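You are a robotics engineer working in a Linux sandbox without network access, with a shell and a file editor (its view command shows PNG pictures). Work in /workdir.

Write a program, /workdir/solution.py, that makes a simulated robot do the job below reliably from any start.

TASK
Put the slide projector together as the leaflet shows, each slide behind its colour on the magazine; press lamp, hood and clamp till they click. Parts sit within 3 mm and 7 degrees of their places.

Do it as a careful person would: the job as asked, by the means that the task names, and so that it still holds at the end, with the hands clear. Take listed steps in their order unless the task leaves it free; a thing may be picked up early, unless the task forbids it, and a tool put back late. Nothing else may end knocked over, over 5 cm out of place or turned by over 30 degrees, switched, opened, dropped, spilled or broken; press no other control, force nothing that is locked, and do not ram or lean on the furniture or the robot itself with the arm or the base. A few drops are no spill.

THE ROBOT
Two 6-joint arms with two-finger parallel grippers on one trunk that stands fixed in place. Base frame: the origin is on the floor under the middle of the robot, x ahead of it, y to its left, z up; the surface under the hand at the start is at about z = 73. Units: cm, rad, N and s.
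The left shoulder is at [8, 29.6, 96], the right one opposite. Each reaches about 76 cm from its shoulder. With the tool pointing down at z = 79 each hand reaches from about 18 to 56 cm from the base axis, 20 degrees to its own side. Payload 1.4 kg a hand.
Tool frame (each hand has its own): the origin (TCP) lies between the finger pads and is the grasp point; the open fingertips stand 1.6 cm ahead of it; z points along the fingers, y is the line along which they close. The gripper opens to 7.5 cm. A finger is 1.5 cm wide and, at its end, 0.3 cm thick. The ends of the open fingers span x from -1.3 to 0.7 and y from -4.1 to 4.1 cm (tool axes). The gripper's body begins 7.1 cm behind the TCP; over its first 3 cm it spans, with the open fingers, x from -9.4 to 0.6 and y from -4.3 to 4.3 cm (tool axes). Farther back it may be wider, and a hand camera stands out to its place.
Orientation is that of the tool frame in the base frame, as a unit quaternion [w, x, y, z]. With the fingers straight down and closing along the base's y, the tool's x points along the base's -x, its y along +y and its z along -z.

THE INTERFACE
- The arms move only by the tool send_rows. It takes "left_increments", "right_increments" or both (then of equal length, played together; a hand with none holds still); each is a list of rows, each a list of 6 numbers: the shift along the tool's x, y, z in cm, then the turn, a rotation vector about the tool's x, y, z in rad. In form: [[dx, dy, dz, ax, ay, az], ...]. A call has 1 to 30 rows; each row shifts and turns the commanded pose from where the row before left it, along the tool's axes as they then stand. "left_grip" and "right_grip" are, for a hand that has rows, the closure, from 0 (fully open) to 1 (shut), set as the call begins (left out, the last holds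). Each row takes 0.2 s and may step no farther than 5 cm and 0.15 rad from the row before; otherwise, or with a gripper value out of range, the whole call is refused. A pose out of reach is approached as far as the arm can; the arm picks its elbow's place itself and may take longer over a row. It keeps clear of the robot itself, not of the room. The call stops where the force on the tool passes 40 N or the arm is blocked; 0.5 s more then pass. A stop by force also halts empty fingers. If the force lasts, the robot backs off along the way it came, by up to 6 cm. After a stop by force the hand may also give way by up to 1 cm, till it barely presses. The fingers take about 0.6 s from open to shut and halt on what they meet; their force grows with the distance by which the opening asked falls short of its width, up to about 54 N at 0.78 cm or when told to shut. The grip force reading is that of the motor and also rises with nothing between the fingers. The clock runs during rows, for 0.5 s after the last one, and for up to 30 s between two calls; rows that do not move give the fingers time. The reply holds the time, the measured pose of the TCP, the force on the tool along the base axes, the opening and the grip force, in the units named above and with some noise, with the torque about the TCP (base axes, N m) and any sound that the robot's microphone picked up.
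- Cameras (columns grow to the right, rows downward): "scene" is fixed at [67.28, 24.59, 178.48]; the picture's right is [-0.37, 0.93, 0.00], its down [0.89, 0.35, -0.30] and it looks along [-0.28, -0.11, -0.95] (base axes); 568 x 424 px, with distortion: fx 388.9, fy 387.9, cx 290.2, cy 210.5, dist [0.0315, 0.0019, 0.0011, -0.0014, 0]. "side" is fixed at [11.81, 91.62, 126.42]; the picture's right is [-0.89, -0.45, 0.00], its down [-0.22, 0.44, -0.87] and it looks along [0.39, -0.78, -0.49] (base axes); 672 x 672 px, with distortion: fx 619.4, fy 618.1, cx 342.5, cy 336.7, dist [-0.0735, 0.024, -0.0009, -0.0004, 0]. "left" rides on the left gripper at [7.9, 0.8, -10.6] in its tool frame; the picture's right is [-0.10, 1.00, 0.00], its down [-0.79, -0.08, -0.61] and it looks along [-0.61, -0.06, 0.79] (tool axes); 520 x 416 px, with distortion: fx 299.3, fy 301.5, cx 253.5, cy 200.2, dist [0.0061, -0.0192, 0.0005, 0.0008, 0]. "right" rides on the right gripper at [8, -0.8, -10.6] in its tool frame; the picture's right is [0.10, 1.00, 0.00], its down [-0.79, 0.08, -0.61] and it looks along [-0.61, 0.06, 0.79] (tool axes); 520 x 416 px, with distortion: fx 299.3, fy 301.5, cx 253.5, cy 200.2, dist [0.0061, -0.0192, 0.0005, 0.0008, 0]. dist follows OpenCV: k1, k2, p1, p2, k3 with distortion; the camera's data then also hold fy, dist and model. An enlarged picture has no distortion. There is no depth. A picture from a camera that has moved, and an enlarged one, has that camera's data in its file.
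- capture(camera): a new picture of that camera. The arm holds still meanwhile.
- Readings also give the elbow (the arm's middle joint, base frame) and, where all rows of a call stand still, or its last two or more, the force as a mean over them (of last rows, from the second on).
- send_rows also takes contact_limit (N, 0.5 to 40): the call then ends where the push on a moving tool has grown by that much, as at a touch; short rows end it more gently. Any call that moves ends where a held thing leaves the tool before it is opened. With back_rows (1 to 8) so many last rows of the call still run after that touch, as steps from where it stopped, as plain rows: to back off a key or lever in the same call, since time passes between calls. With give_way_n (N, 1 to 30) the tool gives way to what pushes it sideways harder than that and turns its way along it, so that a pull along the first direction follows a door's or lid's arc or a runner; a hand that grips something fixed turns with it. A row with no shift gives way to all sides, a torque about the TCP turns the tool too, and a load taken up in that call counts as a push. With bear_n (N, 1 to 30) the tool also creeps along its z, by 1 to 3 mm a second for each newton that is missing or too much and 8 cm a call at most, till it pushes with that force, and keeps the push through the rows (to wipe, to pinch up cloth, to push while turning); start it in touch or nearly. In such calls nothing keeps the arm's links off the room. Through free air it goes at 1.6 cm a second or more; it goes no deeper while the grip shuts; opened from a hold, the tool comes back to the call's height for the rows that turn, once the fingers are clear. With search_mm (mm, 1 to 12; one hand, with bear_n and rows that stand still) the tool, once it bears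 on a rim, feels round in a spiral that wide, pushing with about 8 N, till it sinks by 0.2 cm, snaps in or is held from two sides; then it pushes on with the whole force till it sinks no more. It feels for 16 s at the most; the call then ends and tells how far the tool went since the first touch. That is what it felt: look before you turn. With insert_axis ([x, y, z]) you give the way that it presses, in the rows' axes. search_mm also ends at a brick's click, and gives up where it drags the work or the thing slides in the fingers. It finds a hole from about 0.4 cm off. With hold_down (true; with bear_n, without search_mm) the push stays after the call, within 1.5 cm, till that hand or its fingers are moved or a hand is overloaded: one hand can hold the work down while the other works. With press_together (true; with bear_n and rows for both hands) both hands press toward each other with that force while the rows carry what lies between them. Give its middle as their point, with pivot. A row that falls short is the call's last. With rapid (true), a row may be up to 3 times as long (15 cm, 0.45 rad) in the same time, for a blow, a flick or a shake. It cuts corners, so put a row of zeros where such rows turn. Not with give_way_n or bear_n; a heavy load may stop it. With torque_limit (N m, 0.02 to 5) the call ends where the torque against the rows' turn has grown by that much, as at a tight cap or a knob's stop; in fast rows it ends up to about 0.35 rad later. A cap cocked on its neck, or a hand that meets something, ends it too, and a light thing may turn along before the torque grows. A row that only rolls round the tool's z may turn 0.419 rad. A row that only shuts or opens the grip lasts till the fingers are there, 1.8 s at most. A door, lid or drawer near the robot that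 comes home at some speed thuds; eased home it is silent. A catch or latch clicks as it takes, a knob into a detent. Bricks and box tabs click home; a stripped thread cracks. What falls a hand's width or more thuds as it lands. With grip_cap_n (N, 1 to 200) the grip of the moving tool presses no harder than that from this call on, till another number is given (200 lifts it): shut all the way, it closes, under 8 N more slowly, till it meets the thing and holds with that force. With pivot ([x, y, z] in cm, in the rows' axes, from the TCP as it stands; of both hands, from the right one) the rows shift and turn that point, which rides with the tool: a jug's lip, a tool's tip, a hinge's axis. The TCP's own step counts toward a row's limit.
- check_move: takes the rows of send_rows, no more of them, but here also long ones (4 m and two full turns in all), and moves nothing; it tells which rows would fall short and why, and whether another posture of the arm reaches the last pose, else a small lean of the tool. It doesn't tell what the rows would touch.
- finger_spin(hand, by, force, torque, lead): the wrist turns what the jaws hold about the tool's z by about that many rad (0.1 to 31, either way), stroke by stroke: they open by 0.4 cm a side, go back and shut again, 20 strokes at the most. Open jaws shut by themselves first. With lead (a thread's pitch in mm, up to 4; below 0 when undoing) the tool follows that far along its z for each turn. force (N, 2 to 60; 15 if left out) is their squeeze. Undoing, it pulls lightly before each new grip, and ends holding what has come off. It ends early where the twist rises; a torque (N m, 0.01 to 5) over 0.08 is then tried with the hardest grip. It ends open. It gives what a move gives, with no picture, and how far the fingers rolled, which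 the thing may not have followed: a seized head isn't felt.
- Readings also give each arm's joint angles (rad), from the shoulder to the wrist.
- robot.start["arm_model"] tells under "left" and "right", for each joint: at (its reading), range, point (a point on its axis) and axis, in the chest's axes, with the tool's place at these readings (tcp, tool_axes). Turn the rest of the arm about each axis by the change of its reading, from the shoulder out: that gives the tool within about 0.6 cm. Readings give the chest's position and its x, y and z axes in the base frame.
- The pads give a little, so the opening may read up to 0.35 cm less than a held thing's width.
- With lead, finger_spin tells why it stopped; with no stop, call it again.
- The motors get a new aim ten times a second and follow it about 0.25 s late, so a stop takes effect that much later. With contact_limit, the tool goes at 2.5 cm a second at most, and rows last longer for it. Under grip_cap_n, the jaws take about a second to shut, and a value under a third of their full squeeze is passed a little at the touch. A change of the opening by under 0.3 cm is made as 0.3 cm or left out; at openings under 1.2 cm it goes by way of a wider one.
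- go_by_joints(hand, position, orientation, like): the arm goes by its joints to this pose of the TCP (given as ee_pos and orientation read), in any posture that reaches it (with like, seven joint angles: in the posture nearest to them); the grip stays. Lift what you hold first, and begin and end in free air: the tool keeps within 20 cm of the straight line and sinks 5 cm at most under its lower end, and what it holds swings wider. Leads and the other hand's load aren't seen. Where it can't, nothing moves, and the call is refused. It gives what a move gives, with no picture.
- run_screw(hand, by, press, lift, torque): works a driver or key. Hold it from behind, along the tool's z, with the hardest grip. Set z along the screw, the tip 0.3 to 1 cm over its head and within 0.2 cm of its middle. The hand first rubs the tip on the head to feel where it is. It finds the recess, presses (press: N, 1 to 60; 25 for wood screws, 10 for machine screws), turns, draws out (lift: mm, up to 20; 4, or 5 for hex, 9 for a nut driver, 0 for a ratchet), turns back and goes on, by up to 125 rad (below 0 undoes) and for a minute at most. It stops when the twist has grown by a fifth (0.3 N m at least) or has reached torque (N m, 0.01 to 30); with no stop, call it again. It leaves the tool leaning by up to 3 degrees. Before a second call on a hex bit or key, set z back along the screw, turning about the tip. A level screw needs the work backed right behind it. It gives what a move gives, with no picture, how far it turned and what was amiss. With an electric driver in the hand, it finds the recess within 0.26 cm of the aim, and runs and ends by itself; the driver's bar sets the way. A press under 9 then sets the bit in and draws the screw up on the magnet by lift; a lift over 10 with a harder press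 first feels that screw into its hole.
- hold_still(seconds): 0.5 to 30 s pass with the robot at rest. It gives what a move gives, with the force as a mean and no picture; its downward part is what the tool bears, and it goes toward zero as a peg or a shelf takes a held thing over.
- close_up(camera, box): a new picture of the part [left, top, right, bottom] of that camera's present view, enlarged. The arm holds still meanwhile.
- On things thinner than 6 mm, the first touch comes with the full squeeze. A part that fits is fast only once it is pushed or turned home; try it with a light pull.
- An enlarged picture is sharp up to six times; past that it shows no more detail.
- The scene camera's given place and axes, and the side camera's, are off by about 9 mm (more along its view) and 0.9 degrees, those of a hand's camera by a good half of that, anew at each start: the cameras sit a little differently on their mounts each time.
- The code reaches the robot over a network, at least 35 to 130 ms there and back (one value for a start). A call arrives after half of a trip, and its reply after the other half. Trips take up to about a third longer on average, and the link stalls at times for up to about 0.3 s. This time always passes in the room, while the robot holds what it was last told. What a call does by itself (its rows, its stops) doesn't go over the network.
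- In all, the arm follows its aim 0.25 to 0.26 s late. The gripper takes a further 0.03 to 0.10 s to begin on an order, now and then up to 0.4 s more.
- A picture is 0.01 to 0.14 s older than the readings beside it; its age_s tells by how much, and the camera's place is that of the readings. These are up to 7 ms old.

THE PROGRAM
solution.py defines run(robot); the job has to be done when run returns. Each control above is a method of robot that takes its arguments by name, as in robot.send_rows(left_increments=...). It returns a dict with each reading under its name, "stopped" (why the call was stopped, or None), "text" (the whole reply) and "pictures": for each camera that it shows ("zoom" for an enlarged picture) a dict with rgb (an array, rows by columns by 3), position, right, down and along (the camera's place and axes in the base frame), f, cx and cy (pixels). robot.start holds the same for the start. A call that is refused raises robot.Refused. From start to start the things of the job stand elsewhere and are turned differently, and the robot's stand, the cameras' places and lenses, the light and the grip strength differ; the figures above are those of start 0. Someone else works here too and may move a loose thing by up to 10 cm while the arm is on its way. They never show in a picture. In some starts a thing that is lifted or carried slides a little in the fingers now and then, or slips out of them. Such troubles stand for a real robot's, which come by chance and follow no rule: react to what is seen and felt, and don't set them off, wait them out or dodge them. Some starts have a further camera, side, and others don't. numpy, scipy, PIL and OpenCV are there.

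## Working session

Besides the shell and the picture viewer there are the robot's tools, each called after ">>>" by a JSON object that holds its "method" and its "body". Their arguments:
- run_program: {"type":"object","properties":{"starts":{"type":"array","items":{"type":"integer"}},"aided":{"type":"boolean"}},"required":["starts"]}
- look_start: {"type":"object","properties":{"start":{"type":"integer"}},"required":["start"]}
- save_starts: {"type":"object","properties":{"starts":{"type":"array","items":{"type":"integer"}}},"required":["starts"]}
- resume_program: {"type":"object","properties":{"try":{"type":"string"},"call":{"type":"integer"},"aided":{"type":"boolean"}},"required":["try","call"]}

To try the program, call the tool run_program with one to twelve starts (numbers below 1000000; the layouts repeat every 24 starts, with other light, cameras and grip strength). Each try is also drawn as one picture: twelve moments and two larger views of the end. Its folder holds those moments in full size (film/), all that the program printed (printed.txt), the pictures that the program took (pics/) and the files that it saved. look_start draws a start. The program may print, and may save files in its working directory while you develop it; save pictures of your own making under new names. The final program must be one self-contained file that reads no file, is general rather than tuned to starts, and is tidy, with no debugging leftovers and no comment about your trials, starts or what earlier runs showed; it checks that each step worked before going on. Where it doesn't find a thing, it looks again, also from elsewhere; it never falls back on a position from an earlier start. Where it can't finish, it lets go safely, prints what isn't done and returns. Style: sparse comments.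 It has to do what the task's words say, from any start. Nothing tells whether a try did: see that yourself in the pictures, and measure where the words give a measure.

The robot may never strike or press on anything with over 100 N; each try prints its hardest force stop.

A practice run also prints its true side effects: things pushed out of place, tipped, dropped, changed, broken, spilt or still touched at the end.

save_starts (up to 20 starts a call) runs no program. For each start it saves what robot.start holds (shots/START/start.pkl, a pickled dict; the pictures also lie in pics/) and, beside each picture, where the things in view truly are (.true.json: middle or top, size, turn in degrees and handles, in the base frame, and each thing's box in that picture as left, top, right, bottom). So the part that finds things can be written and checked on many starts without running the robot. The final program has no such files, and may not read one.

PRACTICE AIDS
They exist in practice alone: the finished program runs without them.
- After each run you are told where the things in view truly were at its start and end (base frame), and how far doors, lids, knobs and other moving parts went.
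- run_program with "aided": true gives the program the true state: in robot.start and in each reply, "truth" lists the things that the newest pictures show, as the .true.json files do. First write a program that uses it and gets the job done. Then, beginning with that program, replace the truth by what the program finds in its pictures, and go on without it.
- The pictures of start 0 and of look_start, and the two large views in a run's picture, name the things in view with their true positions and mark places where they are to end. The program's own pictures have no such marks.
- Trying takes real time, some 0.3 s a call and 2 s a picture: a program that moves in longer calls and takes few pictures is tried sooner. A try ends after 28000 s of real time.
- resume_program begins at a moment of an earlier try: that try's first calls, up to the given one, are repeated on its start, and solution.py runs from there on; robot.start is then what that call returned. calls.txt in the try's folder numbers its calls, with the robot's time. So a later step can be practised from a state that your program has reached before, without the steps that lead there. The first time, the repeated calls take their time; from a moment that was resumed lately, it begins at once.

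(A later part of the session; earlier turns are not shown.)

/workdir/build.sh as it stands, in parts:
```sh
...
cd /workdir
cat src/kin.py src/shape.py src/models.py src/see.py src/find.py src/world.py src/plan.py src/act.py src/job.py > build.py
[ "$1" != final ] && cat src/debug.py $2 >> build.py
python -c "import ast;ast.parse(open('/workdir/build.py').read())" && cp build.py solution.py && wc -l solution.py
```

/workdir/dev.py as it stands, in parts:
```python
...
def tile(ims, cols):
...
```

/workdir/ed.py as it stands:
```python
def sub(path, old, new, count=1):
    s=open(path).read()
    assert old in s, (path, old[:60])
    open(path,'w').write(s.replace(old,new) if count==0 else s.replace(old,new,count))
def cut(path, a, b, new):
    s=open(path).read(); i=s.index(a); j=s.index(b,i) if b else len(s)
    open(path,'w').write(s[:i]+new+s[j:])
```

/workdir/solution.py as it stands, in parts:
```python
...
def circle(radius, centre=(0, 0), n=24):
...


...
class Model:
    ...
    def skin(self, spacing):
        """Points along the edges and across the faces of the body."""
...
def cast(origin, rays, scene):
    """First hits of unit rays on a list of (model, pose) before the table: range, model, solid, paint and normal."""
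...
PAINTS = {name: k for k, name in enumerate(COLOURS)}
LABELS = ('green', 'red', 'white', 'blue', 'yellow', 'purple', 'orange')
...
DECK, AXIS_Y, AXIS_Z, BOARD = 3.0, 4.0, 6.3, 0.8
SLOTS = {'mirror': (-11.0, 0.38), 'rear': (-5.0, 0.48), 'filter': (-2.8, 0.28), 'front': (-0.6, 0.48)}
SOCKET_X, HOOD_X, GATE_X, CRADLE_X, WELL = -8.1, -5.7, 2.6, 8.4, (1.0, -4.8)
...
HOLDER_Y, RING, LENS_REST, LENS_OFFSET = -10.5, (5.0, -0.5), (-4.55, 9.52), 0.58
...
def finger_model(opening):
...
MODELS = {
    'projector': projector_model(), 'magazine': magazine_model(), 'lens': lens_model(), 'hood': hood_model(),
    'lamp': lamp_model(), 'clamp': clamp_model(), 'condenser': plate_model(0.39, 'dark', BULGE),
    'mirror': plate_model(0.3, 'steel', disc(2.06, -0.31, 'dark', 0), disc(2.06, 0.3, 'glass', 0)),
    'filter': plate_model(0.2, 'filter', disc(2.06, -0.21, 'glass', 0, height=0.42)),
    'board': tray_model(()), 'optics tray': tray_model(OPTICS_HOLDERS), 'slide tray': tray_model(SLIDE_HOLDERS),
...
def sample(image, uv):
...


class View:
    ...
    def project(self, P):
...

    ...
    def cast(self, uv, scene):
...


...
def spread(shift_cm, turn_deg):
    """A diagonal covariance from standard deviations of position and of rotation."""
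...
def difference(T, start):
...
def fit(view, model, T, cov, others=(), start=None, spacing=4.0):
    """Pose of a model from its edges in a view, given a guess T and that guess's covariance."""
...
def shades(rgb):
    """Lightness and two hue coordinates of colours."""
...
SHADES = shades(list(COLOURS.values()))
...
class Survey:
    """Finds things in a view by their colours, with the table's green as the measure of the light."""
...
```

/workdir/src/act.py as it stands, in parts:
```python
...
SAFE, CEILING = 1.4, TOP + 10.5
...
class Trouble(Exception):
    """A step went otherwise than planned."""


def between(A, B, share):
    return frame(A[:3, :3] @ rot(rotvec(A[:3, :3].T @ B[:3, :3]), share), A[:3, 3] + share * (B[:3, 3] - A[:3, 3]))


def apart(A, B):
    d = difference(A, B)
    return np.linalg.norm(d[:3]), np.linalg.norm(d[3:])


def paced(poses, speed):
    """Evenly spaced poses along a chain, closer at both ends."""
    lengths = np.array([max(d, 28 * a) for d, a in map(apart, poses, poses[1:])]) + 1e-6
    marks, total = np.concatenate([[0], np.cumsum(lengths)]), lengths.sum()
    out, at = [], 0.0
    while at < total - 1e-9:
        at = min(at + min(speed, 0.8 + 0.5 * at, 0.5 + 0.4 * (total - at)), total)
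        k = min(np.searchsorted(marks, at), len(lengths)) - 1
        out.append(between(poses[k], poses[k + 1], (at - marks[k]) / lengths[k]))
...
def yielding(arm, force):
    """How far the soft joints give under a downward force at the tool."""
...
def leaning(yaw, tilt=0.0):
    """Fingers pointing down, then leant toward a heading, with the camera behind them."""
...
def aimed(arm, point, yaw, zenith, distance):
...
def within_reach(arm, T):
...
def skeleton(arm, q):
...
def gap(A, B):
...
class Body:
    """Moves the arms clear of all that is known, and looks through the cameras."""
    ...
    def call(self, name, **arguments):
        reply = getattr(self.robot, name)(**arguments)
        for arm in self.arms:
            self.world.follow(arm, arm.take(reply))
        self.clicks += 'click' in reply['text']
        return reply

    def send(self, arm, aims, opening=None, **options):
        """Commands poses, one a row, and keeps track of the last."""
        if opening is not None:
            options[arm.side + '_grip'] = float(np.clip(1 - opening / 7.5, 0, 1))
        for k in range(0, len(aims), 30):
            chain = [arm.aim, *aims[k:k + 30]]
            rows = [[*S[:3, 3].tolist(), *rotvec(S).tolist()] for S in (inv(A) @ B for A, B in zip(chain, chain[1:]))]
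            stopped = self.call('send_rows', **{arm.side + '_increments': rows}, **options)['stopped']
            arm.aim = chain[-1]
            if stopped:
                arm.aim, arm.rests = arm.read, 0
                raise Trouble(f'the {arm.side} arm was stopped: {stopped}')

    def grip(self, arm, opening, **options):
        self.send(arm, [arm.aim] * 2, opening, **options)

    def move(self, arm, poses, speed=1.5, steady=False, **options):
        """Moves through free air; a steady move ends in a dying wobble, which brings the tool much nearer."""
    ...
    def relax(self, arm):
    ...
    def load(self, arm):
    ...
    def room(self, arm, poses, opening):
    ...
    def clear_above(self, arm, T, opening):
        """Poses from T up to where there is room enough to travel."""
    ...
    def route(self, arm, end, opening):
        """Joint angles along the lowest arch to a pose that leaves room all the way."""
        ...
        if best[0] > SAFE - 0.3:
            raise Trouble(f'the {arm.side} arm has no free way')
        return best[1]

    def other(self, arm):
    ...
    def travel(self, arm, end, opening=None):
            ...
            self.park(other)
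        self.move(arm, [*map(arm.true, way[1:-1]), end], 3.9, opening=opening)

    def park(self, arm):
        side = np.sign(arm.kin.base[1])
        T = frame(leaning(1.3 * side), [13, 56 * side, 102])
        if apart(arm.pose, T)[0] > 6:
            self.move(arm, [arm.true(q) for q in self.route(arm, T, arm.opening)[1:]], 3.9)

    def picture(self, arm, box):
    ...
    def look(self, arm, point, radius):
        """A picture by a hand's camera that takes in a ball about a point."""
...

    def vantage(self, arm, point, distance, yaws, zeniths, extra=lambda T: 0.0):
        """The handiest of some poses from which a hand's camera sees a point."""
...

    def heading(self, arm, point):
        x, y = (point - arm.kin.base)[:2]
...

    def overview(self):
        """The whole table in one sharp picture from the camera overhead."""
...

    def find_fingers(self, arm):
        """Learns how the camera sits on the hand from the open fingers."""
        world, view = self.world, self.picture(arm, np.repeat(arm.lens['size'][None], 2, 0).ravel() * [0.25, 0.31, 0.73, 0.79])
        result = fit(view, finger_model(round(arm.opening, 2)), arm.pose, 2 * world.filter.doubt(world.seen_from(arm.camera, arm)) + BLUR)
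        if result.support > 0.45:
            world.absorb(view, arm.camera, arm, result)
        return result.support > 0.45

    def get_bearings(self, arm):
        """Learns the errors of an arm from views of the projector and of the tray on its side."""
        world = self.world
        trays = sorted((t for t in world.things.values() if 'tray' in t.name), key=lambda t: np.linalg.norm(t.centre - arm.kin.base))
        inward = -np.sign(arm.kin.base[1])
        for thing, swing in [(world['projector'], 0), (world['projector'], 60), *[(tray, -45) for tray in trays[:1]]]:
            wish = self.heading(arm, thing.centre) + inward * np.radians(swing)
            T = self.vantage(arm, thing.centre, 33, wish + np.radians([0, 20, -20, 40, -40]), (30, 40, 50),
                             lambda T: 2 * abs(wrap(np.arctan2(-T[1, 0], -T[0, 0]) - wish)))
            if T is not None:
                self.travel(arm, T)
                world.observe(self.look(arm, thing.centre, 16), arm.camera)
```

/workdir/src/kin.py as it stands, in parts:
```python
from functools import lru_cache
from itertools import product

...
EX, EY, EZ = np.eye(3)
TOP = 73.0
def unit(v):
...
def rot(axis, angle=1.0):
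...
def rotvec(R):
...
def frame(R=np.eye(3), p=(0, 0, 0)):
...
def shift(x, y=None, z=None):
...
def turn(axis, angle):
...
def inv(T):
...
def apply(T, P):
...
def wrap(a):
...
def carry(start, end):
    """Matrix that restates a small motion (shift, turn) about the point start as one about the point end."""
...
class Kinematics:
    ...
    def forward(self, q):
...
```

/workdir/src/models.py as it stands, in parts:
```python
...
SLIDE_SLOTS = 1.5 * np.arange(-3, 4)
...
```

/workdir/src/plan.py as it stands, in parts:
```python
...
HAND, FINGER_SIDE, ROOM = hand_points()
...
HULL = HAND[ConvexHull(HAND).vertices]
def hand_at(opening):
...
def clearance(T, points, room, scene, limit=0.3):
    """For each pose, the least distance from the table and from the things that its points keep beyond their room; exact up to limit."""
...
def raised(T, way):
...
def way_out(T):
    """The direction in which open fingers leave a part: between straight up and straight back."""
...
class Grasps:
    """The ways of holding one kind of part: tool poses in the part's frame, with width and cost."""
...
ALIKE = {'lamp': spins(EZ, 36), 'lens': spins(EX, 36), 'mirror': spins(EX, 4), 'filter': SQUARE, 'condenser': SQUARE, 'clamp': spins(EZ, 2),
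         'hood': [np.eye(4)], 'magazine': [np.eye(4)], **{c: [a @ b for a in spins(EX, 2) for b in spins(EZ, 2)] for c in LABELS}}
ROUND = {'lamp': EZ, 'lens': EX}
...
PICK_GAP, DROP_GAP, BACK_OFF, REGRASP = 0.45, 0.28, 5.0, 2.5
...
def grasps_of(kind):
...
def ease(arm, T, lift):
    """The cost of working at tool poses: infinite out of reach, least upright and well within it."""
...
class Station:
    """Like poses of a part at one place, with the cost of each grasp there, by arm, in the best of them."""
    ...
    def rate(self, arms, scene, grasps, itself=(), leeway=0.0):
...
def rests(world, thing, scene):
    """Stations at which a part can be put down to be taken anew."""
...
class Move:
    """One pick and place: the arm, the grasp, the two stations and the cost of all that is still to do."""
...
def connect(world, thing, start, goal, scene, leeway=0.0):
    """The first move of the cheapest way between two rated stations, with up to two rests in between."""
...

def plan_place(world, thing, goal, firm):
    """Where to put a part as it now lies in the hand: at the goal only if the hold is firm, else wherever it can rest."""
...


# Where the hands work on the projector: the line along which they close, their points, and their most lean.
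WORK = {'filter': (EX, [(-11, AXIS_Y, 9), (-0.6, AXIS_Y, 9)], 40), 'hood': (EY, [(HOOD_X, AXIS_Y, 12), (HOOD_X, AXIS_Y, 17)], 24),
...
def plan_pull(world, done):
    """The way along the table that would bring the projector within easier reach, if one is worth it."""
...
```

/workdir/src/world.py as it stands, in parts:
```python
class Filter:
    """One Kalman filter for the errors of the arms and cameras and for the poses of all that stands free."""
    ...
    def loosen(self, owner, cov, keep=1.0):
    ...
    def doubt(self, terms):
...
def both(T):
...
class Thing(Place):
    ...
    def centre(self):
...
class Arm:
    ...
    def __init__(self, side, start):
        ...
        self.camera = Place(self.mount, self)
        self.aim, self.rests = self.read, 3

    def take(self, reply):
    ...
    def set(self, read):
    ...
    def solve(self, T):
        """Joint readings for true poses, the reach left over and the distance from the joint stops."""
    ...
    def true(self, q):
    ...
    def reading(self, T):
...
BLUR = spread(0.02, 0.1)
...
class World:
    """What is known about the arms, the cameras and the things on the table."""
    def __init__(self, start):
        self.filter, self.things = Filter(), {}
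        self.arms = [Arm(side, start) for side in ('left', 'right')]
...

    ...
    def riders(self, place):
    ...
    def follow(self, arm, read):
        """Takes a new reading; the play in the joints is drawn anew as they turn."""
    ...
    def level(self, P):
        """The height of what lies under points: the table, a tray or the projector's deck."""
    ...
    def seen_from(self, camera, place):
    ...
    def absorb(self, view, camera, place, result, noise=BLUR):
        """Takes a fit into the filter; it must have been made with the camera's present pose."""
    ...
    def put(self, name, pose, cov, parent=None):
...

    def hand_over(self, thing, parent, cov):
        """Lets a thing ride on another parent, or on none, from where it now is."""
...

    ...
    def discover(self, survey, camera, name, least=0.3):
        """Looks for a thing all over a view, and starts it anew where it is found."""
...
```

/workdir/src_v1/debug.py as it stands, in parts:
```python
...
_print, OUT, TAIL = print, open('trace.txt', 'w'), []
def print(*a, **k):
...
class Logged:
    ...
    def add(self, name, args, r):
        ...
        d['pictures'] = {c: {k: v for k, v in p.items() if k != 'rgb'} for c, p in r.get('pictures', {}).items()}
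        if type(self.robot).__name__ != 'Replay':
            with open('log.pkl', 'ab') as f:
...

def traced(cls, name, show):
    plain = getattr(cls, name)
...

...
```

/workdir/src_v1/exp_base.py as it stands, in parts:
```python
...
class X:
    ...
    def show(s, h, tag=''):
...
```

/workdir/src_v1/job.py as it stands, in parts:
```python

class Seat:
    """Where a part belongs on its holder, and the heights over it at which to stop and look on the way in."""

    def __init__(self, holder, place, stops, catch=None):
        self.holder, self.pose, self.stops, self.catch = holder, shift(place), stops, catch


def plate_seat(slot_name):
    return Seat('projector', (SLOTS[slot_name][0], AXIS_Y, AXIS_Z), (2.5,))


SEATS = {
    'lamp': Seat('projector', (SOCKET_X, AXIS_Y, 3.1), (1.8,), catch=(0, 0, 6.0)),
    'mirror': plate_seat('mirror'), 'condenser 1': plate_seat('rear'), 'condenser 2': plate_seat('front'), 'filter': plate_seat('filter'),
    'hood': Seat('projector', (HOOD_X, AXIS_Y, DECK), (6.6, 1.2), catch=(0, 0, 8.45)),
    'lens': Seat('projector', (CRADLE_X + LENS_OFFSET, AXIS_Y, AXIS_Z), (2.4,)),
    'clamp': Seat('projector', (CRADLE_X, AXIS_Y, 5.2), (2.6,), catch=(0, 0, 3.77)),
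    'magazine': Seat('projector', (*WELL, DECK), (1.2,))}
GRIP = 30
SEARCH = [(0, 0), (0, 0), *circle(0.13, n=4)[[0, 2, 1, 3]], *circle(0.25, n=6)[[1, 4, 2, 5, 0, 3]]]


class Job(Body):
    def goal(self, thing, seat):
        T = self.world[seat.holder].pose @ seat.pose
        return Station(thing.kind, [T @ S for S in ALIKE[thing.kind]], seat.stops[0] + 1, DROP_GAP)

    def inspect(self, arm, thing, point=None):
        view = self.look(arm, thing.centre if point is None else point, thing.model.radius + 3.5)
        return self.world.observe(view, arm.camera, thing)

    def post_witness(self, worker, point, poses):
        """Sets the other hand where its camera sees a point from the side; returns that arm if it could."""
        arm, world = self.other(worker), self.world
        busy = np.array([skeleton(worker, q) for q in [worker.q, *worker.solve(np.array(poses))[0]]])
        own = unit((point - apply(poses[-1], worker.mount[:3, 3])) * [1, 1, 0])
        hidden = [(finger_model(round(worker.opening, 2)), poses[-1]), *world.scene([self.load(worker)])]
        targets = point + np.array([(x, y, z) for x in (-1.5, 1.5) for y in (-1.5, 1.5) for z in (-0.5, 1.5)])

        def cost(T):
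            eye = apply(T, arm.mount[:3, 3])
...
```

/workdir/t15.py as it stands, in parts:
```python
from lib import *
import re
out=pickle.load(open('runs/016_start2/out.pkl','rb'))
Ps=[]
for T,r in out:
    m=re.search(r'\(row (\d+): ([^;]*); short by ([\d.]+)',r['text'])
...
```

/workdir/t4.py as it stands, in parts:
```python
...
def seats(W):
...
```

```bash
cd /workdir && python - <<'EOF'
from ed import *
sub('src/act.py',"""        reply = getattr(self.robot, name)(**arguments)
        for arm in self.arms:
            self.world.follow(arm, arm.take(reply))
        self.clicks += 'click' in reply['text']
        return reply
""","""        try:
            reply = getattr(self.robot, name)(**arguments)
        except self.robot.Refused as refusal:
            raise Trouble(f'a move was refused: {refusal}') from refusal
        for arm in self.arms:
            self.world.follow(arm, arm.take(reply))
        self.clicks += bool(re.search(r'heard:.*(snap|click)', reply['text']))
        return reply
""")
sub('src/kin.py',"from functools import lru_cache\n","import re\nfrom contextlib import suppress\nfrom functools import lru_cache\n")
sub('src/act.py',"""                arm.aim, arm.rests = arm.read, 0
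                raise Trouble(f'the {arm.side} arm was stopped: {stopped}')
""","""                arm.aim, arm.rests = arm.read, 0
            if (load := self.load(arm)) and opening is None and arm.opening < 0.6 * arm.width:
                self.world.forget(load)
                raise Trouble(f'the {load.name} slipped out of the fingers')
            if stopped:
                raise Trouble(f'the {arm.side} arm was stopped: {stopped}')
""")
sub('src/act.py',"""        self.move(arm, [*map(arm.true, way[1:-1]), end], 3.9, opening=opening)
""","""        self.move(arm, [*map(arm.true, way[1:-1]), end], 2.5 if self.load(arm) else 3.9, opening=opening)
""")
sub('src/act.py',"""        T = frame(leaning(1.3 * side), [13, 56 * side, 102])
""","""        T = frame(leaning(0), [42, 33 * side, 90]) if self.load(arm) else frame(leaning(1.3 * side), [13, 56 * side, 102])
""")
cut('src/act.py',"    def vantage(self","    def heading",'''    def sees(self, arm, point):
        Q = apply(inv(arm.camera.pose), point)
        return 8 < Q[2] < 70 and abs(Q[0]) < 0.65 * Q[2] and -0.45 < Q[1] / Q[2] < 0.35

    def vantage(self, arm, point, distances, zeniths, extra):
        """The handiest pose from which a hand's camera sees a point, and its cost."""
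        yaws = self.heading(arm, point) + np.radians(np.arange(-90, 91, 15))
        T = np.array([aimed(arm, point, *way) for way in product(yaws, np.radians(zeniths), distances)])
        cost = ease(arm, T, 0)
        k = np.flatnonzero(np.isfinite(cost))
        if len(k):
            cost[k] += np.where(self.room(arm, T[k], 7.5) > SAFE, [extra(apply(P, arm.mount[:3, 3]), P) for P in T[k]], np.inf)
        return T[cost.argmin()], cost.min()

''')
cut('src/act.py',"    def find_fingers(self",None,'''    def find_fingers(self, arm):
        """Learns how the camera sits on the hand from the open fingers."""
        world, view = self.world, self.picture(arm, np.tile(arm.lens['size'], 2) * [0.25, 0.31, 0.73, 0.79])
        result = fit(view, finger_model(round(arm.opening, 2)), arm.pose, 2 * world.filter.doubt(world.seen_from(arm.camera, arm)) + BLUR)
        if result.support > 0.45:
            world.absorb(view, arm.camera, arm, result)
        return result.support > 0.45

    def get_bearings(self, arm):
        """Learns the errors of an arm from views of the projector and of the tray on its side."""
        world, known = self.world, self.find_fingers(arm)
        trays = sorted((t for t in world.things.values() if 'tray' in t.name), key=lambda t: np.linalg.norm(t.centre - arm.kin.base))
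        for thing, swing in [(world['projector'], 0), (world['projector'], 60), *[(tray, -45) for tray in trays[:1]]]:
            wish = self.heading(arm, thing.centre) - np.sign(arm.kin.base[1]) * np.radians(swing)
            T, cost = self.vantage(arm, thing.centre, [33], (30, 40, 50), lambda eye, T: 2 * abs(wrap(np.arctan2(-T[1, 0], -T[0, 0]) - wish)))
            if np.isfinite(cost):
                self.travel(arm, T)
                known = known or self.find_fingers(arm)
                world.observe(self.look(arm, thing.centre, 16), arm.camera)

    def inspect(self, arm, thing, point=None):
        view = self.look(arm, thing.centre if point is None else point, min(thing.model.radius, 11) + 3.5)
        return self.world.observe(view, arm.camera, thing)

    def hidden(self, eye, targets, scene):
        return (cast(eye, unit(targets - eye), scene)[0] < np.linalg.norm(targets - eye, axis=1) - 0.7).mean()

    def views_of(self, thing):
        """Fits of a thing, first from where the hands are, then from other sides."""
        eyes = []
        for arm in sorted(self.arms, key=lambda arm: np.linalg.norm(arm.pose[:3, 3] - thing.centre)):
            if self.sees(arm, thing.centre):
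                eyes.append(arm.camera.pose[:3, 3])
                yield self.inspect(arm, thing)
        for _ in range(3):
            targets, scene = apply(thing.pose, thing.model.skin(2.0)), self.world.scene([thing])
            cost = lambda eye, T: 3 * self.hidden(eye, targets, scene) + sum(max(unit(eye - thing.centre) @ unit(e - thing.centre), 0) ** 6 for e in eyes)
            choices = [(*self.vantage(arm, thing.centre, (22, 32, 45), (20, 35, 50), cost), arm) for arm in self.arms if not self.load(arm)]
            T, least, arm = min(choices, key=lambda choice: choice[1])
            if np.isfinite(least):
                self.travel(arm, T, 7.5)
                eyes.append(arm.camera.pose[:3, 3])
                yield self.inspect(arm, thing)

    def search(self, name, hint):
        """Looks for a thing with the hands' cameras, beginning near a hint."""
        spots = [np.array([x, y, TOP]) for x in (34, 50, 66) for y in range(-40, 61, 20)]
        for point in [np.array([*hint[:2], TOP])] * 2 + sorted(spots, key=lambda P: np.linalg.norm(P - hint)):
            fresh = lambda eye, T: 2 * (gap(eye, np.array([arm.camera.pose[:3, 3] for arm in self.arms])) < 15)
            T, cost, arm = min(((*self.vantage(arm, point, (30, 38), (10, 25, 40), fresh), arm) for arm in self.arms), key=lambda choice: choice[1])
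            if np.isfinite(cost):
                self.travel(arm, T, 7.5)
                view = self.look(arm, point, 16)
                self.world.observe(view, arm.camera)
                survey = Survey(view)
                for model, pose in self.world.scene(hands=True):
                    if not any(model is MODELS[tray] for tray in ('optics tray', 'slide tray')):
                        survey.take(model, pose, 0 if model is MODELS['projector'] else -1)
                if self.world.discover(survey, arm.camera, name, 0.45):
                    return True
        return False
''')
sub('src/world.py',"    def hand_over(self,",'''    def forget(self, thing):
        self.last_seen[thing.name] = self.things.pop(thing.name).centre

    def hand_over(self,''')
sub('src/world.py',"self.filter, self.things = Filter(), {}","self.filter, self.things, self.last_seen = Filter(), {}, {}")
sub('src/world.py',"self.aim, self.rests = self.read, 3","self.aim, self.rests, self.width = self.read, 3, 0.0")
open('src/job.py','w').write('''

class Seat:
    """Where a part belongs on its holder, the heights over it at which to stop and look, and where to press it."""

    def __init__(self, holder, place, stops, catch=None):
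        self.holder, self.pose, self.stops, self.catch = holder, shift(place), stops, catch


def plate_seat(slot_name):
    return Seat('projector', (SLOTS[slot_name][0], AXIS_Y, AXIS_Z), (2.5,))


SEATS = {
    'lamp': Seat('projector', (SOCKET_X, AXIS_Y, 3.1), (1.8,), catch=(0, 0, 6.0)),
    'mirror': plate_seat('mirror'), 'condenser 1': plate_seat('rear'), 'condenser 2': plate_seat('front'), 'filter': plate_seat('filter'),
    'hood': Seat('projector', (HOOD_X, AXIS_Y, DECK), (6.6, 1.2), catch=(0, 0, 8.45)),
    'lens': Seat('projector', (CRADLE_X + LENS_OFFSET, AXIS_Y, AXIS_Z), (2.4,)),
    'clamp': Seat('projector', (CRADLE_X, AXIS_Y, 5.25), (2.6,), catch=(0, 0, 3.77)),
    'magazine': Seat('projector', (*WELL, DECK), (1.2,))}
UNDER_HOOD = list(SEATS)[:5]
GRIP, TRIES = 30, 16
SEARCH = [(0, 0), (0, 0), *circle(0.13, n=4)[[0, 2, 1, 3]], *circle(0.25, n=6)[[1, 4, 2, 5, 0, 3]]]


class Hands(Body):
    """Takes parts, sets them in and presses them home."""

    def __init__(self, robot):
        super().__init__(robot)
        self.failed = []

    def post_witness(self, worker, point, poses):
        """Sets the other hand where its camera sees a point from the side; returns that arm if it could."""
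        arm, world = self.other(worker), self.world
        busy = np.array([skeleton(worker, q) for q in [worker.q, *worker.solve(np.array(poses))[0]]])
        own = unit((point - apply(poses[-1], worker.mount[:3, 3])) * [1, 1, 0])
        scene = [(finger_model(round(worker.opening, 2)), poses[-1]), *world.scene([self.load(worker)])]
        targets = point + np.array(list(product((-1.5, 1.5), (-1.5, 1.5), (0, 1.5))))

        def cost(eye, T):
            if gap(skeleton(arm, arm.solve(T)[0]), busy) < 19:
                return np.inf
            return 3 * self.hidden(eye, targets, scene) + (unit((point - eye) * [1, 1, 0]) @ own) ** 2 + 0.5 * (apart(T, arm.pose)[0] > 12)

        T, least = self.vantage(arm, point, (28, 38, 50), (40, 55), cost)
        if self.sees(arm, point) and cost(arm.camera.pose[:3, 3], arm.pose) < least + 0.3:
            return arm
        if np.isfinite(least):
            with suppress(NoWay):
                self.travel(arm, T, 7.5)
                return arm

    def approach(self, thing, plan):
        """Brings a hand over a thing and plans again on what it sees there, shunning grasps that have failed."""
        grasps = grasps_of(thing.kind)
        bias = np.zeros((2, len(grasps.poses)))
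        for name, a, T in self.failed:
            bias[a] += 1.5 * (name == thing.name) * (np.abs(grasps.poses - T)[:, :3] < [0.4, 0.4, 0.4, 1.0]).all((1, 2))
        move, checked = plan(bias), False
        for _ in range(5):
            if not np.isfinite(move.cost):
                if checked or not any(f.good for f in self.views_of(thing)):
                    break
                move, checked = plan(bias), True
                continue
            arm, (T, opening) = self.arms[move.a], move.first.tool(move.a, move.g)
            self.failed.append((thing.name, move.a, grasps.poses[move.g]))
            self.travel(arm, self.clear_above(arm, raised(T, BACK_OFF * way_out(T)), opening)[-1], max(opening, 4.0))
            self.failed.pop()
            there = arm.pose
            if not any(f.good or (f.fair and (n or thing.parent)) for n, f in enumerate(islice(self.views_of(thing), 2))):
                raise Lost(thing)
            bias[move.a, move.g] -= 0.5
            move = plan(bias)
            distance, angle = apart(T, move.first.tool(move.a, move.g)[0])
            if np.isfinite(move.cost) and self.arms[move.a] is arm and distance < 2 and angle < 0.3 and apart(there, arm.pose)[0] < 1:
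                return move
        raise Trouble(f'there is no way to take the {thing.name}')

    def close_on(self, thing, move, force):
        """Goes down on a thing and shuts the fingers; returns the tool's pose in the thing's frame."""
        arm, station = self.arms[move.a], move.first
        (T, opening), width = station.tool(move.a, move.g), station.grasps.widths[move.g]
        way, skew, before = way_out(T), station.skews[station.best[move.a, move.g]], thing.pose
        self.failed.append((thing.name, move.a, station.grasps.poses[move.g]))
        self.move(arm, [*self.clear_above(arm, raised(T, BACK_OFF * way), opening)[::-1], raised(T, 2.8 * way)], steady=True, opening=opening)
        result = self.inspect(arm, thing)
        if result.count > 60 and result.support < 0.25:
            raise Lost(thing)
        change = thing.pose @ inv(before)
        if thing.kind in ROUND:
            change = shift(thing.centre) @ frame(Rot.align_vectors(*[P[:3, :3] @ ROUND[thing.kind] for P in (thing.pose, before)])[0].as_matrix()) @ shift(-apply(before, thing.model.centre))
        if apart(change @ T, T)[0] > 1.2:
            raise Trouble(f'the {thing.name} has moved')
        T = change @ T
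        self.move(arm, [raised(T, 2.2 * way), T], 0.4, steady=True)
        if apart(arm.pose, T)[0] > 0.22:
            self.move(arm, [T], steady=True)
        if apart(arm.pose, T)[0] > 0.45:
            raise Trouble(f'the fingers met something at the {thing.name}')
        if (apply(T, HULL)[:, 2] - self.world.level(T[:3, 3])).min() < 0.15:
            self.feel(arm, raised(T, -0.3 * EZ))
        self.grip(arm, 0, grip_cap_n=force)
        for _ in range(3):
            if skew and arm.opening > width + 0.1:
                self.grip(arm, min(arm.opening + 0.6, 7.5))
                self.grip(arm, 0)
        if not -0.5 < arm.opening - width < (1.5 if skew else 0.3) or arm.opening < 0.5 * width:
            self.grip(arm, min(max(opening, arm.opening + 0.6), 7.5))
            raise Trouble(f'the fingers did not close on the {thing.name}')
        self.failed.pop()
        off = inv(arm.pose) @ T
        return station.grasps.poses[move.g] @ inv(shift(off[0, 3], 0, off[2, 3]) @ turn(EY, rotvec(off)[1]))

    def pick(self, thing, move):
        """Takes and lifts a part; tells whether it lies square in the fingers."""
        arm, skew = self.arms[move.a], move.first.skews[move.first.best[move.a, move.g]]
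        grasp = self.close_on(thing, move, GRIP)
        pose, excess = arm.pose @ inv(grasp), max(arm.opening + 0.05 - move.first.grasps.widths[move.g], 0)
        tips, rest = apply(arm.pose, [0, 0, 0.7]), np.clip(excess / 2.2, 0, abs(skew))
        pose = shift(tips) @ turn(EZ, -np.sign(skew) * rest) @ shift(-tips) @ pose
        cov = both(arm.pose) @ spread([0.1, 0.03, 0.1], [1.2, 2, 1.2]) @ both(arm.pose).T + spread([0.3, 0.3, 0.1], [2, 2, 2 + 30 * rest]) * bool(skew)
        self.world.put(thing.name, pose, carry(tips, pose[:3, 3]) @ cov @ carry(tips, pose[:3, 3]).T, arm)
        arm.width = arm.opening
        self.move(arm, [raised(arm.pose, 2.2 * EZ)], 0.8)
        self.move(arm, self.clear_above(arm, arm.pose, arm.opening))
        return excess < 0.3

    def set_in(self, arm, thing, move, slack):
        """Lowers a held part into a station under the eye of both cameras, feeling about if it meets a rim."""
        world, station, holder = self.world, move.second, move.second.holder
        pose = station.poses[station.best[move.a, move.g]]
        relative = inv(holder.pose) @ pose if holder else pose
        target = lambda: holder.pose @ relative if holder else relative
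        tool = lambda height, aside=(0, 0): raised(target(), [*aside, height]) @ inv(thing.local)
        height = lambda: thing.pose[2, 3] - target()[2, 3]
        stage = self.clear_above(arm, tool(station.stops[0] + 1), arm.opening)
        self.travel(arm, stage[-1])
        witness = self.post_witness(arm, apply(target(), thing.model.centre) + station.stops[-1] * EZ, stage[::-1] + [tool(0)])

        def watch():
            since = world.looks
            for eye in (witness, arm) if witness else (arm,):
                self.inspect(eye, thing, (thing.centre + apply(target(), thing.model.centre)) / 2)
            if holder and max(t.seen for t in (holder, *world.riders(holder.parent or holder))) <= since:
                raise Trouble(f'the {holder.name} is not where it was')
            if clearance(tool(0), hand_at(arm.opening), ROOM - 0.4, world.scene([thing]))[0] < 0 or arm.solve(tool(0))[1] < 0:
                raise Trouble(f'the {thing.name} cannot be set down as it lies in the fingers')

        def sink(rim, floor, aside):
            reach = np.clip(yielding(arm, 4.0)[1], 0.9, 1.5)
            while True:
                self.feel(arm, tool(max(rim - reach, floor - 0.5), aside))
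                if height() < floor + slack or height() > rim - 0.3:
                    return height() < floor + slack
                rim = height()

        watch()
        self.move(arm, self.clear_above(arm, tool(station.stops[0] + 1), arm.opening)[::-1], 2.0)
        for stop, floor in zip(station.stops, [*station.stops[1:], 0]):
            for aside in SEARCH if holder else SEARCH[:1]:
                self.move(arm, [raised(arm.pose, max(stop - height(), 0) * EZ), tool(stop, aside)], 0.8, steady=True)
                watch()
                for _ in range(3):
                    if np.linalg.norm((thing.pose @ inv(thing.local) - tool(stop, aside))[:2, 3]) > (0.09 if holder else 0.3):
                        self.move(arm, [tool(stop, aside)], steady=True)
                if sink(stop - 0.5, floor, aside) or not holder:
                    break
            else:
                raise Misfit(f'the {thing.name} does not go in')
        return target()

    def open_and_leave(self, arm, thing=None, holder=None):
        self.relax(arm)
        self.grip(arm, min(arm.opening + 0.1 + 2 * DROP_GAP, 7.5))
        if thing:
            lever = carry(thing.centre, thing.pose[:3, 3])
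            self.world.hand_over(thing, holder, lever @ spread(0.1, 2) @ lever.T)
        T = raised(arm.pose, BACK_OFF * way_out(arm.pose))
        self.feel(arm, raised(arm.pose, 1.8 * way_out(arm.pose)))
        self.move(arm, self.clear_above(arm, T, arm.opening))

    def press(self, thing, catch):
        """Presses a part home with shut fingertips, harder and harder; tells whether it clicked."""
        point = lambda: apply(thing.pose, catch)
        tips, choices = np.array([(x, y, 1.5) for x in (-0.5, 0.7) for y in (-0.3, 0.3)]), []
        for arm, tilt, roll in product(self.arms, np.radians(np.arange(0, 53, 7.5)), np.radians(np.arange(-105, 106, 15))):
            R = leaning(self.heading(arm, point()), tilt) @ rot(EZ, roll)
            depth = tips @ R[2]
            tip = R @ np.average(tips, 0, np.exp(-(depth - depth.min()) / 0.15))
            choices.append((arm, frame(R, -np.array([*tip[:2], depth.min()])), 2 * tilt + 0.01 * gap(arm.pose[:3, 3], point())))
        cost = np.array([ease(arm, raised(T, point())[None], 3)[0] + extra for arm, T, extra in choices])
        cost[clearance(np.array([raised(T, point() + 0.3 * EZ) for _, T, _ in choices]), hand_at(0), ROOM, self.world.scene([thing])) <= 0] = np.inf
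        if not np.isfinite(cost.min()):
            raise Trouble(f'there is no way to press the {thing.name}')
        arm, T, _ = choices[cost.argmin()]
        tool, clicks = lambda height: raised(T, point() + height * EZ), self.clicks
        self.travel(arm, self.clear_above(arm, tool(2), 3.0)[-1], 3.0)
        self.inspect(arm, thing)
        self.move(arm, [tool(2), tool(0.6)], steady=True, opening=0)
        self.inspect(arm, thing)
        self.move(arm, [tool(0.5)], steady=True)
        with suppress(Trouble):
            self.feel(arm, tool(-0.4))
            for force in range(6, 45, 4):
                if self.clicks == clicks and arm.force[2] < 32:
                    q = arm.kin.solve(arm.reading(tool(arm.pose[2, 3] - tool(0)[2, 3])))[0]
                    self.send(arm, paced([arm.aim, arm.kin.forward(q + yielding(arm, force)[0])], 0.6))
        self.relax(arm)
        self.move(arm, [tool(1.5), *self.clear_above(arm, tool(3), 3.0)], opening=3.0)
        return self.clicks > clicks

    def withdraw(self, arm):
        """Takes a hand up and out of whatever it is near."""
        with suppress(Trouble):
            if self.room(arm, [arm.pose], arm.opening)[0] < SAFE:
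                way = 2.5 * EZ if self.load(arm) else BACK_OFF * way_out(arm.pose)
                self.relax(arm)
                self.move(arm, self.clear_above(arm, arm.true(within_reach(arm, raised(arm.pose, way))), arm.opening), 0.8)


class Job(Hands):
    """Works through the leaflet's steps, checking each."""

    def __init__(self, robot):
        super().__init__(robot)
        self.seats, self.done, self.clicked = dict(SEATS), [], set()
        self.pulls, self.firm = 0, True

    def survey(self):
        self.world.take_stock(self.overview(), self.done)

    def locate(self, name):
        world = self.world
        if name not in world.things:
            self.survey()
        if name not in world.things and not self.search(name, world.last_seen.get(name, np.array([50, 0, TOP]))):
            raise Stuck(f'the {name} is nowhere to be seen')
        return world[name]

    def goal(self, thing):
        seat = self.seats[thing.name]
        holder = self.world[seat.holder]
        poses = [holder.pose @ seat.pose @ S for S in ALIKE[thing.kind]]
        if thing.kind in ('mirror', 'filter', *LABELS):
            extra = [0.5 * (S[0, 0] < 0) + 3 * (S[2, 2] < 0.5) * (thing.pose[2, 2] > 0.9) for S in ALIKE[thing.kind]]
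        else:
            extra = [0.1 * apart(T, thing.pose)[1] for T in poses]
        return Station(thing.kind, poses, DROP_GAP, extra, holder, seat.stops)

    def bring_near(self):
        """Pulls the projector by its gate to where the hands can work on it."""
        world, projector = self.world, self.world['projector']
        step = plan_pull(world, self.done) if self.pulls < 4 else None
        if step is None or not np.isfinite(plan_haul(world, step, 0).cost):
            return
        self.pulls += 1
        end = projector.pose[:3, 3] + step
        move = self.approach(projector, lambda bias: plan_haul(world, step, bias))
        if np.linalg.norm(projector.pose[:3, 3] + step - end) > 1:
            return
        arm = self.arms[move.a]
        self.close_on(projector, move, 50)
        start = arm.pose
        with suppress(Trouble):
            self.send(arm, paced([arm.aim, arm.reading(raised(start, step + 0.8 * unit(step)))], 0.6))
        projector.local = raised(projector.pose, (arm.pose - start)[:3, 3] * [1, 1, 0])
        world.filter.loosen(projector, spread([0.6, 0.6, 0], [0, 0, 4]))
        self.open_and_leave(arm)
        if sum(f.good for f in islice(self.views_of(projector), 2)) < 2:
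            self.survey()

    def deliver(self, thing):
        """Takes a held part to its seat, or to a rest from which it can be taken better."""
        arm, seat, goal = thing.parent, self.seats[thing.name], self.goal(thing)
        self.inspect(arm, thing)
        move = plan_place(self.world, thing, goal, self.firm)
        if not np.isfinite(move.cost):
            raise Stuck(f'there is no way to put the {thing.name} down')
        clicks = self.clicks
        pose = self.set_in(arm, thing, move, 0.7 if seat.catch and move.second is goal else 0.3)
        self.open_and_leave(arm, thing, move.second.holder)
        if move.second.holder:
            lever = carry(apply(pose, thing.model.centre), pose[:3, 3])
            self.world.put(thing.name, pose, lever @ spread([0.06, 0.06, 0.2 if seat.catch else 0.06], 1.5) @ lever.T, move.second.holder)
        if self.clicks > clicks and move.second is goal:
            self.clicked.add(thing.name)

    def misfit(self, thing):
        """How far a part is from its seat: sideways and upward in cm, and in angle."""
        seat = self.seats[thing.name]
        goal = self.world[seat.holder].pose @ seat.pose
        off = thing.centre - apply(goal, thing.model.centre)
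        angle = min(apart(thing.pose, goal @ S)[1] for S in ALIKE[thing.kind])
        if thing.kind in ROUND:
            angle = np.arccos(np.clip((thing.pose[:3, :3] @ ROUND[thing.kind]) @ goal[:3, :3] @ ROUND[thing.kind], -1, 1))
        return np.array([np.linalg.norm(off[:2]), off[2], np.degrees(angle)])

    def in_seat(self, thing, proud):
        """Looks at a part until two views show it in its seat, or all the views there are have been tried."""
        within = lambda: (self.misfit(thing) < [0.3, 0.3 + proud, 7]).all()
        if self.misfit(thing)[0] > 1.0:
            return False
        fits = []
        for result in self.views_of(thing):
            fits.append(result)
            if sum(f.fair for f in fits) >= 2 - (len(fits) > 2) and within():
                return True
        if not any(f.fair for f in fits):
            raise Lost(thing)
        return within()

    def secure(self, thing):
        """Tells whether a part sits as it should, pressing it home if it has a catch."""
        catch = self.seats[thing.name].catch
        if catch and thing.name not in self.clicked:
            if not self.in_seat(thing, 0.6):
                return False
            if not any(self.press(thing, catch) for _ in range(2)):
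                return False
            self.clicked.add(thing.name)
        return self.in_seat(thing, 0)

    def advance(self, name):
        """One step toward seating a part; true once it has been seen in its seat."""
        thing = self.locate(name)
        if not isinstance(thing.parent, Arm):
            if self.secure(thing):
                return True
            self.bring_near()
            thing = self.locate(name)
            move = self.approach(thing, lambda bias: plan_pick(self.world, thing, self.goal(thing), bias))
            self.clicked.discard(name)
            self.firm = self.pick(thing, move)
        self.deliver(thing)
        return False

    def fit_part(self, name):
        for _ in range(TRIES):
            try:
                if self.advance(name):
                    return self.done.append(name)
            except Trouble as trouble:
                print(trouble)
                self.recover(trouble)
        raise Stuck(f'the {name} could not be fitted')

    def recover(self, trouble):
        for arm in self.arms:
            self.withdraw(arm)
        if isinstance(trouble, Lost) and trouble.thing.name != 'projector':
            self.world.forget(trouble.thing)
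        elif isinstance(trouble, (Misfit, NoWay)) and any(map(self.load, self.arms)):
            self.firm = False
        else:
            with suppress(Trouble):
                self.survey()

    def read_labels(self):
        """Gives each slide the slot behind the label of its colour."""
        magazine, costs = self.world['magazine'], np.zeros((len(SLIDE_SLOTS), len(LABELS)))
        spots = lambda xs, z: apply(magazine.pose, [[(x + d, -2.85, z + d) for d in (-0.2, 0, 0.2)] for x in xs])
        expected = np.array([SHADES[PAINTS[c]] - SHADES[PAINTS['beige']] for c in LABELS])
        eyes, read = [], np.zeros(len(SLIDE_SLOTS), bool)
        for _ in range(4):
            labels, scene = spots(SLIDE_SLOTS, 1.6), self.world.scene()
            cost = lambda eye, T: 4 * (unit(eye - labels[3, 1]) @ magazine.pose[:3, 1]) + 4 * self.hidden(eye, labels[:, 1], scene) + sum(gap(eye, e) < 10 for e in eyes)
            T, least, arm = min(((*self.vantage(arm, labels[3, 1], (22, 32, 45), (35, 50, 60), cost), arm) for arm in self.arms), key=lambda choice: choice[1])
            if not np.isfinite(least):
                break
            self.travel(arm, T, 7.5)
            view = self.look(arm, labels[3, 1], 8)
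            eyes.append(view.eye)
            if self.world.observe(view, arm.camera, magazine).good:
                colour = lambda P: np.median(shades(sample(view.rgb, view.project(P))), -2)
                seen = colour(spots(SLIDE_SLOTS, 1.6)) - colour(apply(magazine.pose, [(x, -2.85, 1.6) for x in SLIDE_SLOTS[1:] - 0.75]))
                clear = np.array([not self.hidden(view.eye, P, self.world.scene(hands=True)) for P in spots(SLIDE_SLOTS, 1.6)])
                costs += clear[:, None] * np.linalg.norm((seen[:, None] - expected) * [0.5, 1, 1], axis=2)
                read |= clear
            slots, colours = linear_sum_assignment(costs)
            if read.all() and (colours == costs.argmin(1)).all():
                break
        if read.sum() < len(read) - 1:
            raise Stuck('the labels cannot be read')
        self.seats |= {LABELS[c]: Seat('magazine', (SLIDE_SLOTS[k], 0, 2.875), (2.7,)) for k, c in zip(slots, colours)}

    def assemble(self):
        self.locate('projector')
        for arm in self.arms:
            with suppress(Trouble):
                self.get_bearings(arm)
        for name in SEATS:
            self.fit_part(name)
        self.read_labels()
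        for name in list(self.seats)[len(SEATS):]:
            self.fit_part(name)
        for name in list(self.seats)[len(UNDER_HOOD):]:
            self.done.remove(name)
            self.fit_part(name)

    def finish(self):
        """Puts down whatever is still held and takes the hands away."""
        for arm in self.arms:
            if thing := self.load(arm):
                with suppress(Trouble):
                    move = plan_rest(self.world, thing)
                    if np.isfinite(move.cost):
                        self.set_in(arm, thing, move, 0.3)
                with suppress(Trouble):
                    drop = apply(thing.pose, thing.model.points)[:, 2].min() - self.world.level(thing.centre)
                    self.move(arm, [raised(arm.pose, -max(drop, 0.1) * EZ)], 0.5, contact_limit=8)
                with suppress(Trouble):
                    self.open_and_leave(arm, thing)
            self.withdraw(arm)
            with suppress(Trouble):
                self.park(arm)


def run(robot):
    job = Job(robot)
    try:
        job.assemble()
    except (Stuck, Trouble) as reason:
        print(reason)
    finally:
        job.finish()
        left = [name for name in (*SEATS, *LABELS) if name not in job.done]
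        print('Not done: ' + ', '.join(left) if left else 'The projector is put together.')
''')
sub('src/act.py','''    """A step went otherwise than planned."""
''','''    """A step went otherwise than planned."""


class NoWay(Trouble):
    """An arm cannot get to a pose."""


class Misfit(Trouble):
    """A part does not go in as it is held."""


class Lost(Trouble):
    def __init__(self, thing):
        super().__init__(f'the {thing.name} is not where it was')
        self.thing = thing


class Stuck(Exception):
    """The job cannot go on."""
''')
sub('src/act.py',"raise Trouble(f'the {arm.side} arm has no free way')","raise NoWay(f'the {arm.side} arm has no free way')")
sub('src/kin.py',"from itertools import product","from itertools import islice, product")
cut('src/plan.py',"def plan_place(","# Where the hands work",'''def in_hand(world, thing, more=None):
    """A station that allows only the present hold, which comes first among its grasps."""
    arm, start = thing.parent, Station(thing.kind, [thing.pose])
    parts = [Grasps([inv(thing.local)], [arm.width], [0]), *([more] if more else [])]
    start.grasps = Grasps(*[np.concatenate([getattr(g, k) for g in parts]) for k in ('poses', 'widths', 'costs')])
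    start.cost = np.full((2, len(start.grasps.poses)), np.inf)
    start.cost[world.arms.index(arm), 0] = 0
    return start


def plan_rest(world, thing):
    """The easiest place to put a held part down."""
    a, start, scene = world.arms.index(thing.parent), in_hand(world, thing), world.scene([thing])
    moves = [Move(a, 0, start, s, s.rate(world.arms, scene, start.grasps, (), 0.2).cost[a, 0]) for s in rests(world, thing, scene)]
    return min(moves, key=lambda move: move.cost, default=Move(a, 0, start, start, np.inf))


def plan_place(world, thing, goal, firm):
    """Where to take a part as it now lies in the hand; straight to the goal only if the hold is firm."""
    start, scene = in_hand(world, thing, grasps_of(thing.kind)), world.scene([thing])
    goal.rate(world.arms, scene, start.grasps, (), 0.1).cost[:, 0] += 0 if firm else np.inf
    move = connect(world, thing, start, goal, scene, 0.1)
    return move if np.isfinite(move.cost) else plan_rest(world, thing)


''')
cut('src/debug.py',"def traced(",None,'''def traced(cls, name, show, after=None):
    plain = getattr(cls, name)
    def wrapper(self, *a, **k):
        text = show(self, *a, **k)
        if text: print(text)
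        out = plain(self, *a, **k)
        if after: print(after(self, out, *a, **k))
        return out
    setattr(cls, name, wrapper)

_confirm = World.confirm
def confirm(self, view, camera, thing, suspect=False):
    before, rel = thing.local, inv(camera.pose) @ thing.pose
    r = _confirm(self, view, camera, thing, suspect)
    d = difference(inv(camera.pose) @ thing.pose, rel)
    print(f"{'  *' if suspect else '   '}{thing.name[:9]}{'' if r.good else '?' if r.fair else '!!'} {r.support:.2f}/{r.count}/c{r.cost:.0f} d={np.linalg.norm(d[:3]):.2f},{np.degrees(np.linalg.norm(d[3:])):.1f}", end='\\n' if suspect else ';')
    return r
World.confirm = confirm
def note_view(self, view):
    if not REPLAY:
        with open('views.pkl', 'ab') as f:
            pickle.dump((LOG.n, view.pose, {n: t.pose for n, t in self.things.items()}, [(a.pose, a.opening) for a in self.arms]), f)
_observe = World.observe
def observe(self, view, camera, focus=None):
    print(f'    @{LOG.n} {camera.parent.side[0] if camera.parent else "top"}', end='')
    r = _observe(self, view, camera, focus)
    if not focus: print()
    note_view(self, view)
    return r
World.observe = observe
_stock = World.take_stock
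def take_stock(self, survey, fitted=()):
    before = {n: t.centre for n, t in self.things.items()}
    print(f'  stock @{LOG.n}')
    _stock(self, survey, fitted)
    note_view(self, survey.view)
    if not REPLAY: cv2.imwrite(f'stock{LOG.n}.jpg', survey.view.rgb[:, :, ::-1]); pickle.dump((survey.view.f, survey.view.c), open(f'stock{LOG.n}.pkl', 'wb'))
    news = [f'{n}{t.centre.round(1)}' for n, t in self.things.items() if before and (n not in before or np.linalg.norm(before[n] - t.centre) > 1)]
    print(('' if before else ' ') + 'found', *news, 'missing', [n for n in (*SEATS, *LABELS, 'projector', 'slide tray', 'optics tray', 'leaflet') if n not in self.things])
World.take_stock = take_stock
def shown(plan):
    def wrapper(world, thing, *a):
        t = time.process_time(); m = plan(world, thing, *a)
        tilt = lambda st: np.degrees(np.arccos(-st.tool(m.a, m.g)[0][2, 2])) if hasattr(st, 'best') and np.isfinite(m.cost) else 0
        k = m.first.best[m.a, m.g] if hasattr(m.first, 'best') else 0
        print(f"  {plan.__name__} {'LR'[m.a]} g={m.g} w={m.first.grasps.widths[m.g]:.2f} cost={m.cost:.2f} skew={np.degrees(m.first.skews[k]):.0f} tilts {tilt(m.first):.0f}>{tilt(m.second):.0f}", '' if not a or m.second is a[0] else f'via {m.second.poses[0][:3, 3]} up {m.second.poses[0][2, :3]}', f'{time.process_time() - t:.1f}s')
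        return m
    return wrapper
plan_pick, plan_place, plan_haul = map(shown, (plan_pick, plan_place, plan_haul))
for _n in ('approach', 'close_on', 'open_and_leave', 'post_witness', 'set_in', 'search', 'finish'):
    traced(Job, _n, lambda self, *a, _n=_n, **k: f'  {_n} (call {LOG.n})')
traced(Job, 'press', lambda self, *a: '  press', lambda self, out, t, c: f'  clicked {out}' if out else f'no click {t.name}')
traced(Job, 'in_seat', lambda self, *a: '', lambda self, out, t, p: f'  in_seat {out} {self.misfit(t)} {(inv(self.world[self.seats[t.name].holder].pose) @ t.pose)[:3, 3]}')
traced(Job, 'read_labels', lambda self: '  labels', lambda self, out: f'  labels {list(self.seats)[9:]}')
traced(Job, 'fit_part', lambda self, name: f' == {name} (call {LOG.n}, t={LOG.last["clock"]})')
_feel = Body.feel
def feel(self, arm, T):
    _feel(self, arm, T)
    if self.load(arm): print('    feel left', (arm.pose - T)[:3, 3])
Body.feel = feel

_run, REPLAY = run, False
def run(robot):
    global LOG
    LOG = Logged(robot)
    try:
        _run(LOG)
    except Exception:
        print(traceback.format_exc())
    print(f'cpu {time.process_time():.0f} calls {LOG.n}')
    OUT.close()
    _print(*TAIL[:-3][:8], *TAIL[-3:], sep='\\n')
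''')
sub('src/debug.py',"if type(self.robot).__name__ != 'Replay':","if not REPLAY:")
EOF
./build.sh && python -m pyflakes solution.py 2>/dev/null | head; python -c "
import runpy; g=runpy.run_path('solution.py'); print('ok')"; rm -f trace.txt
```

```text
2392 solution.py
ok
```

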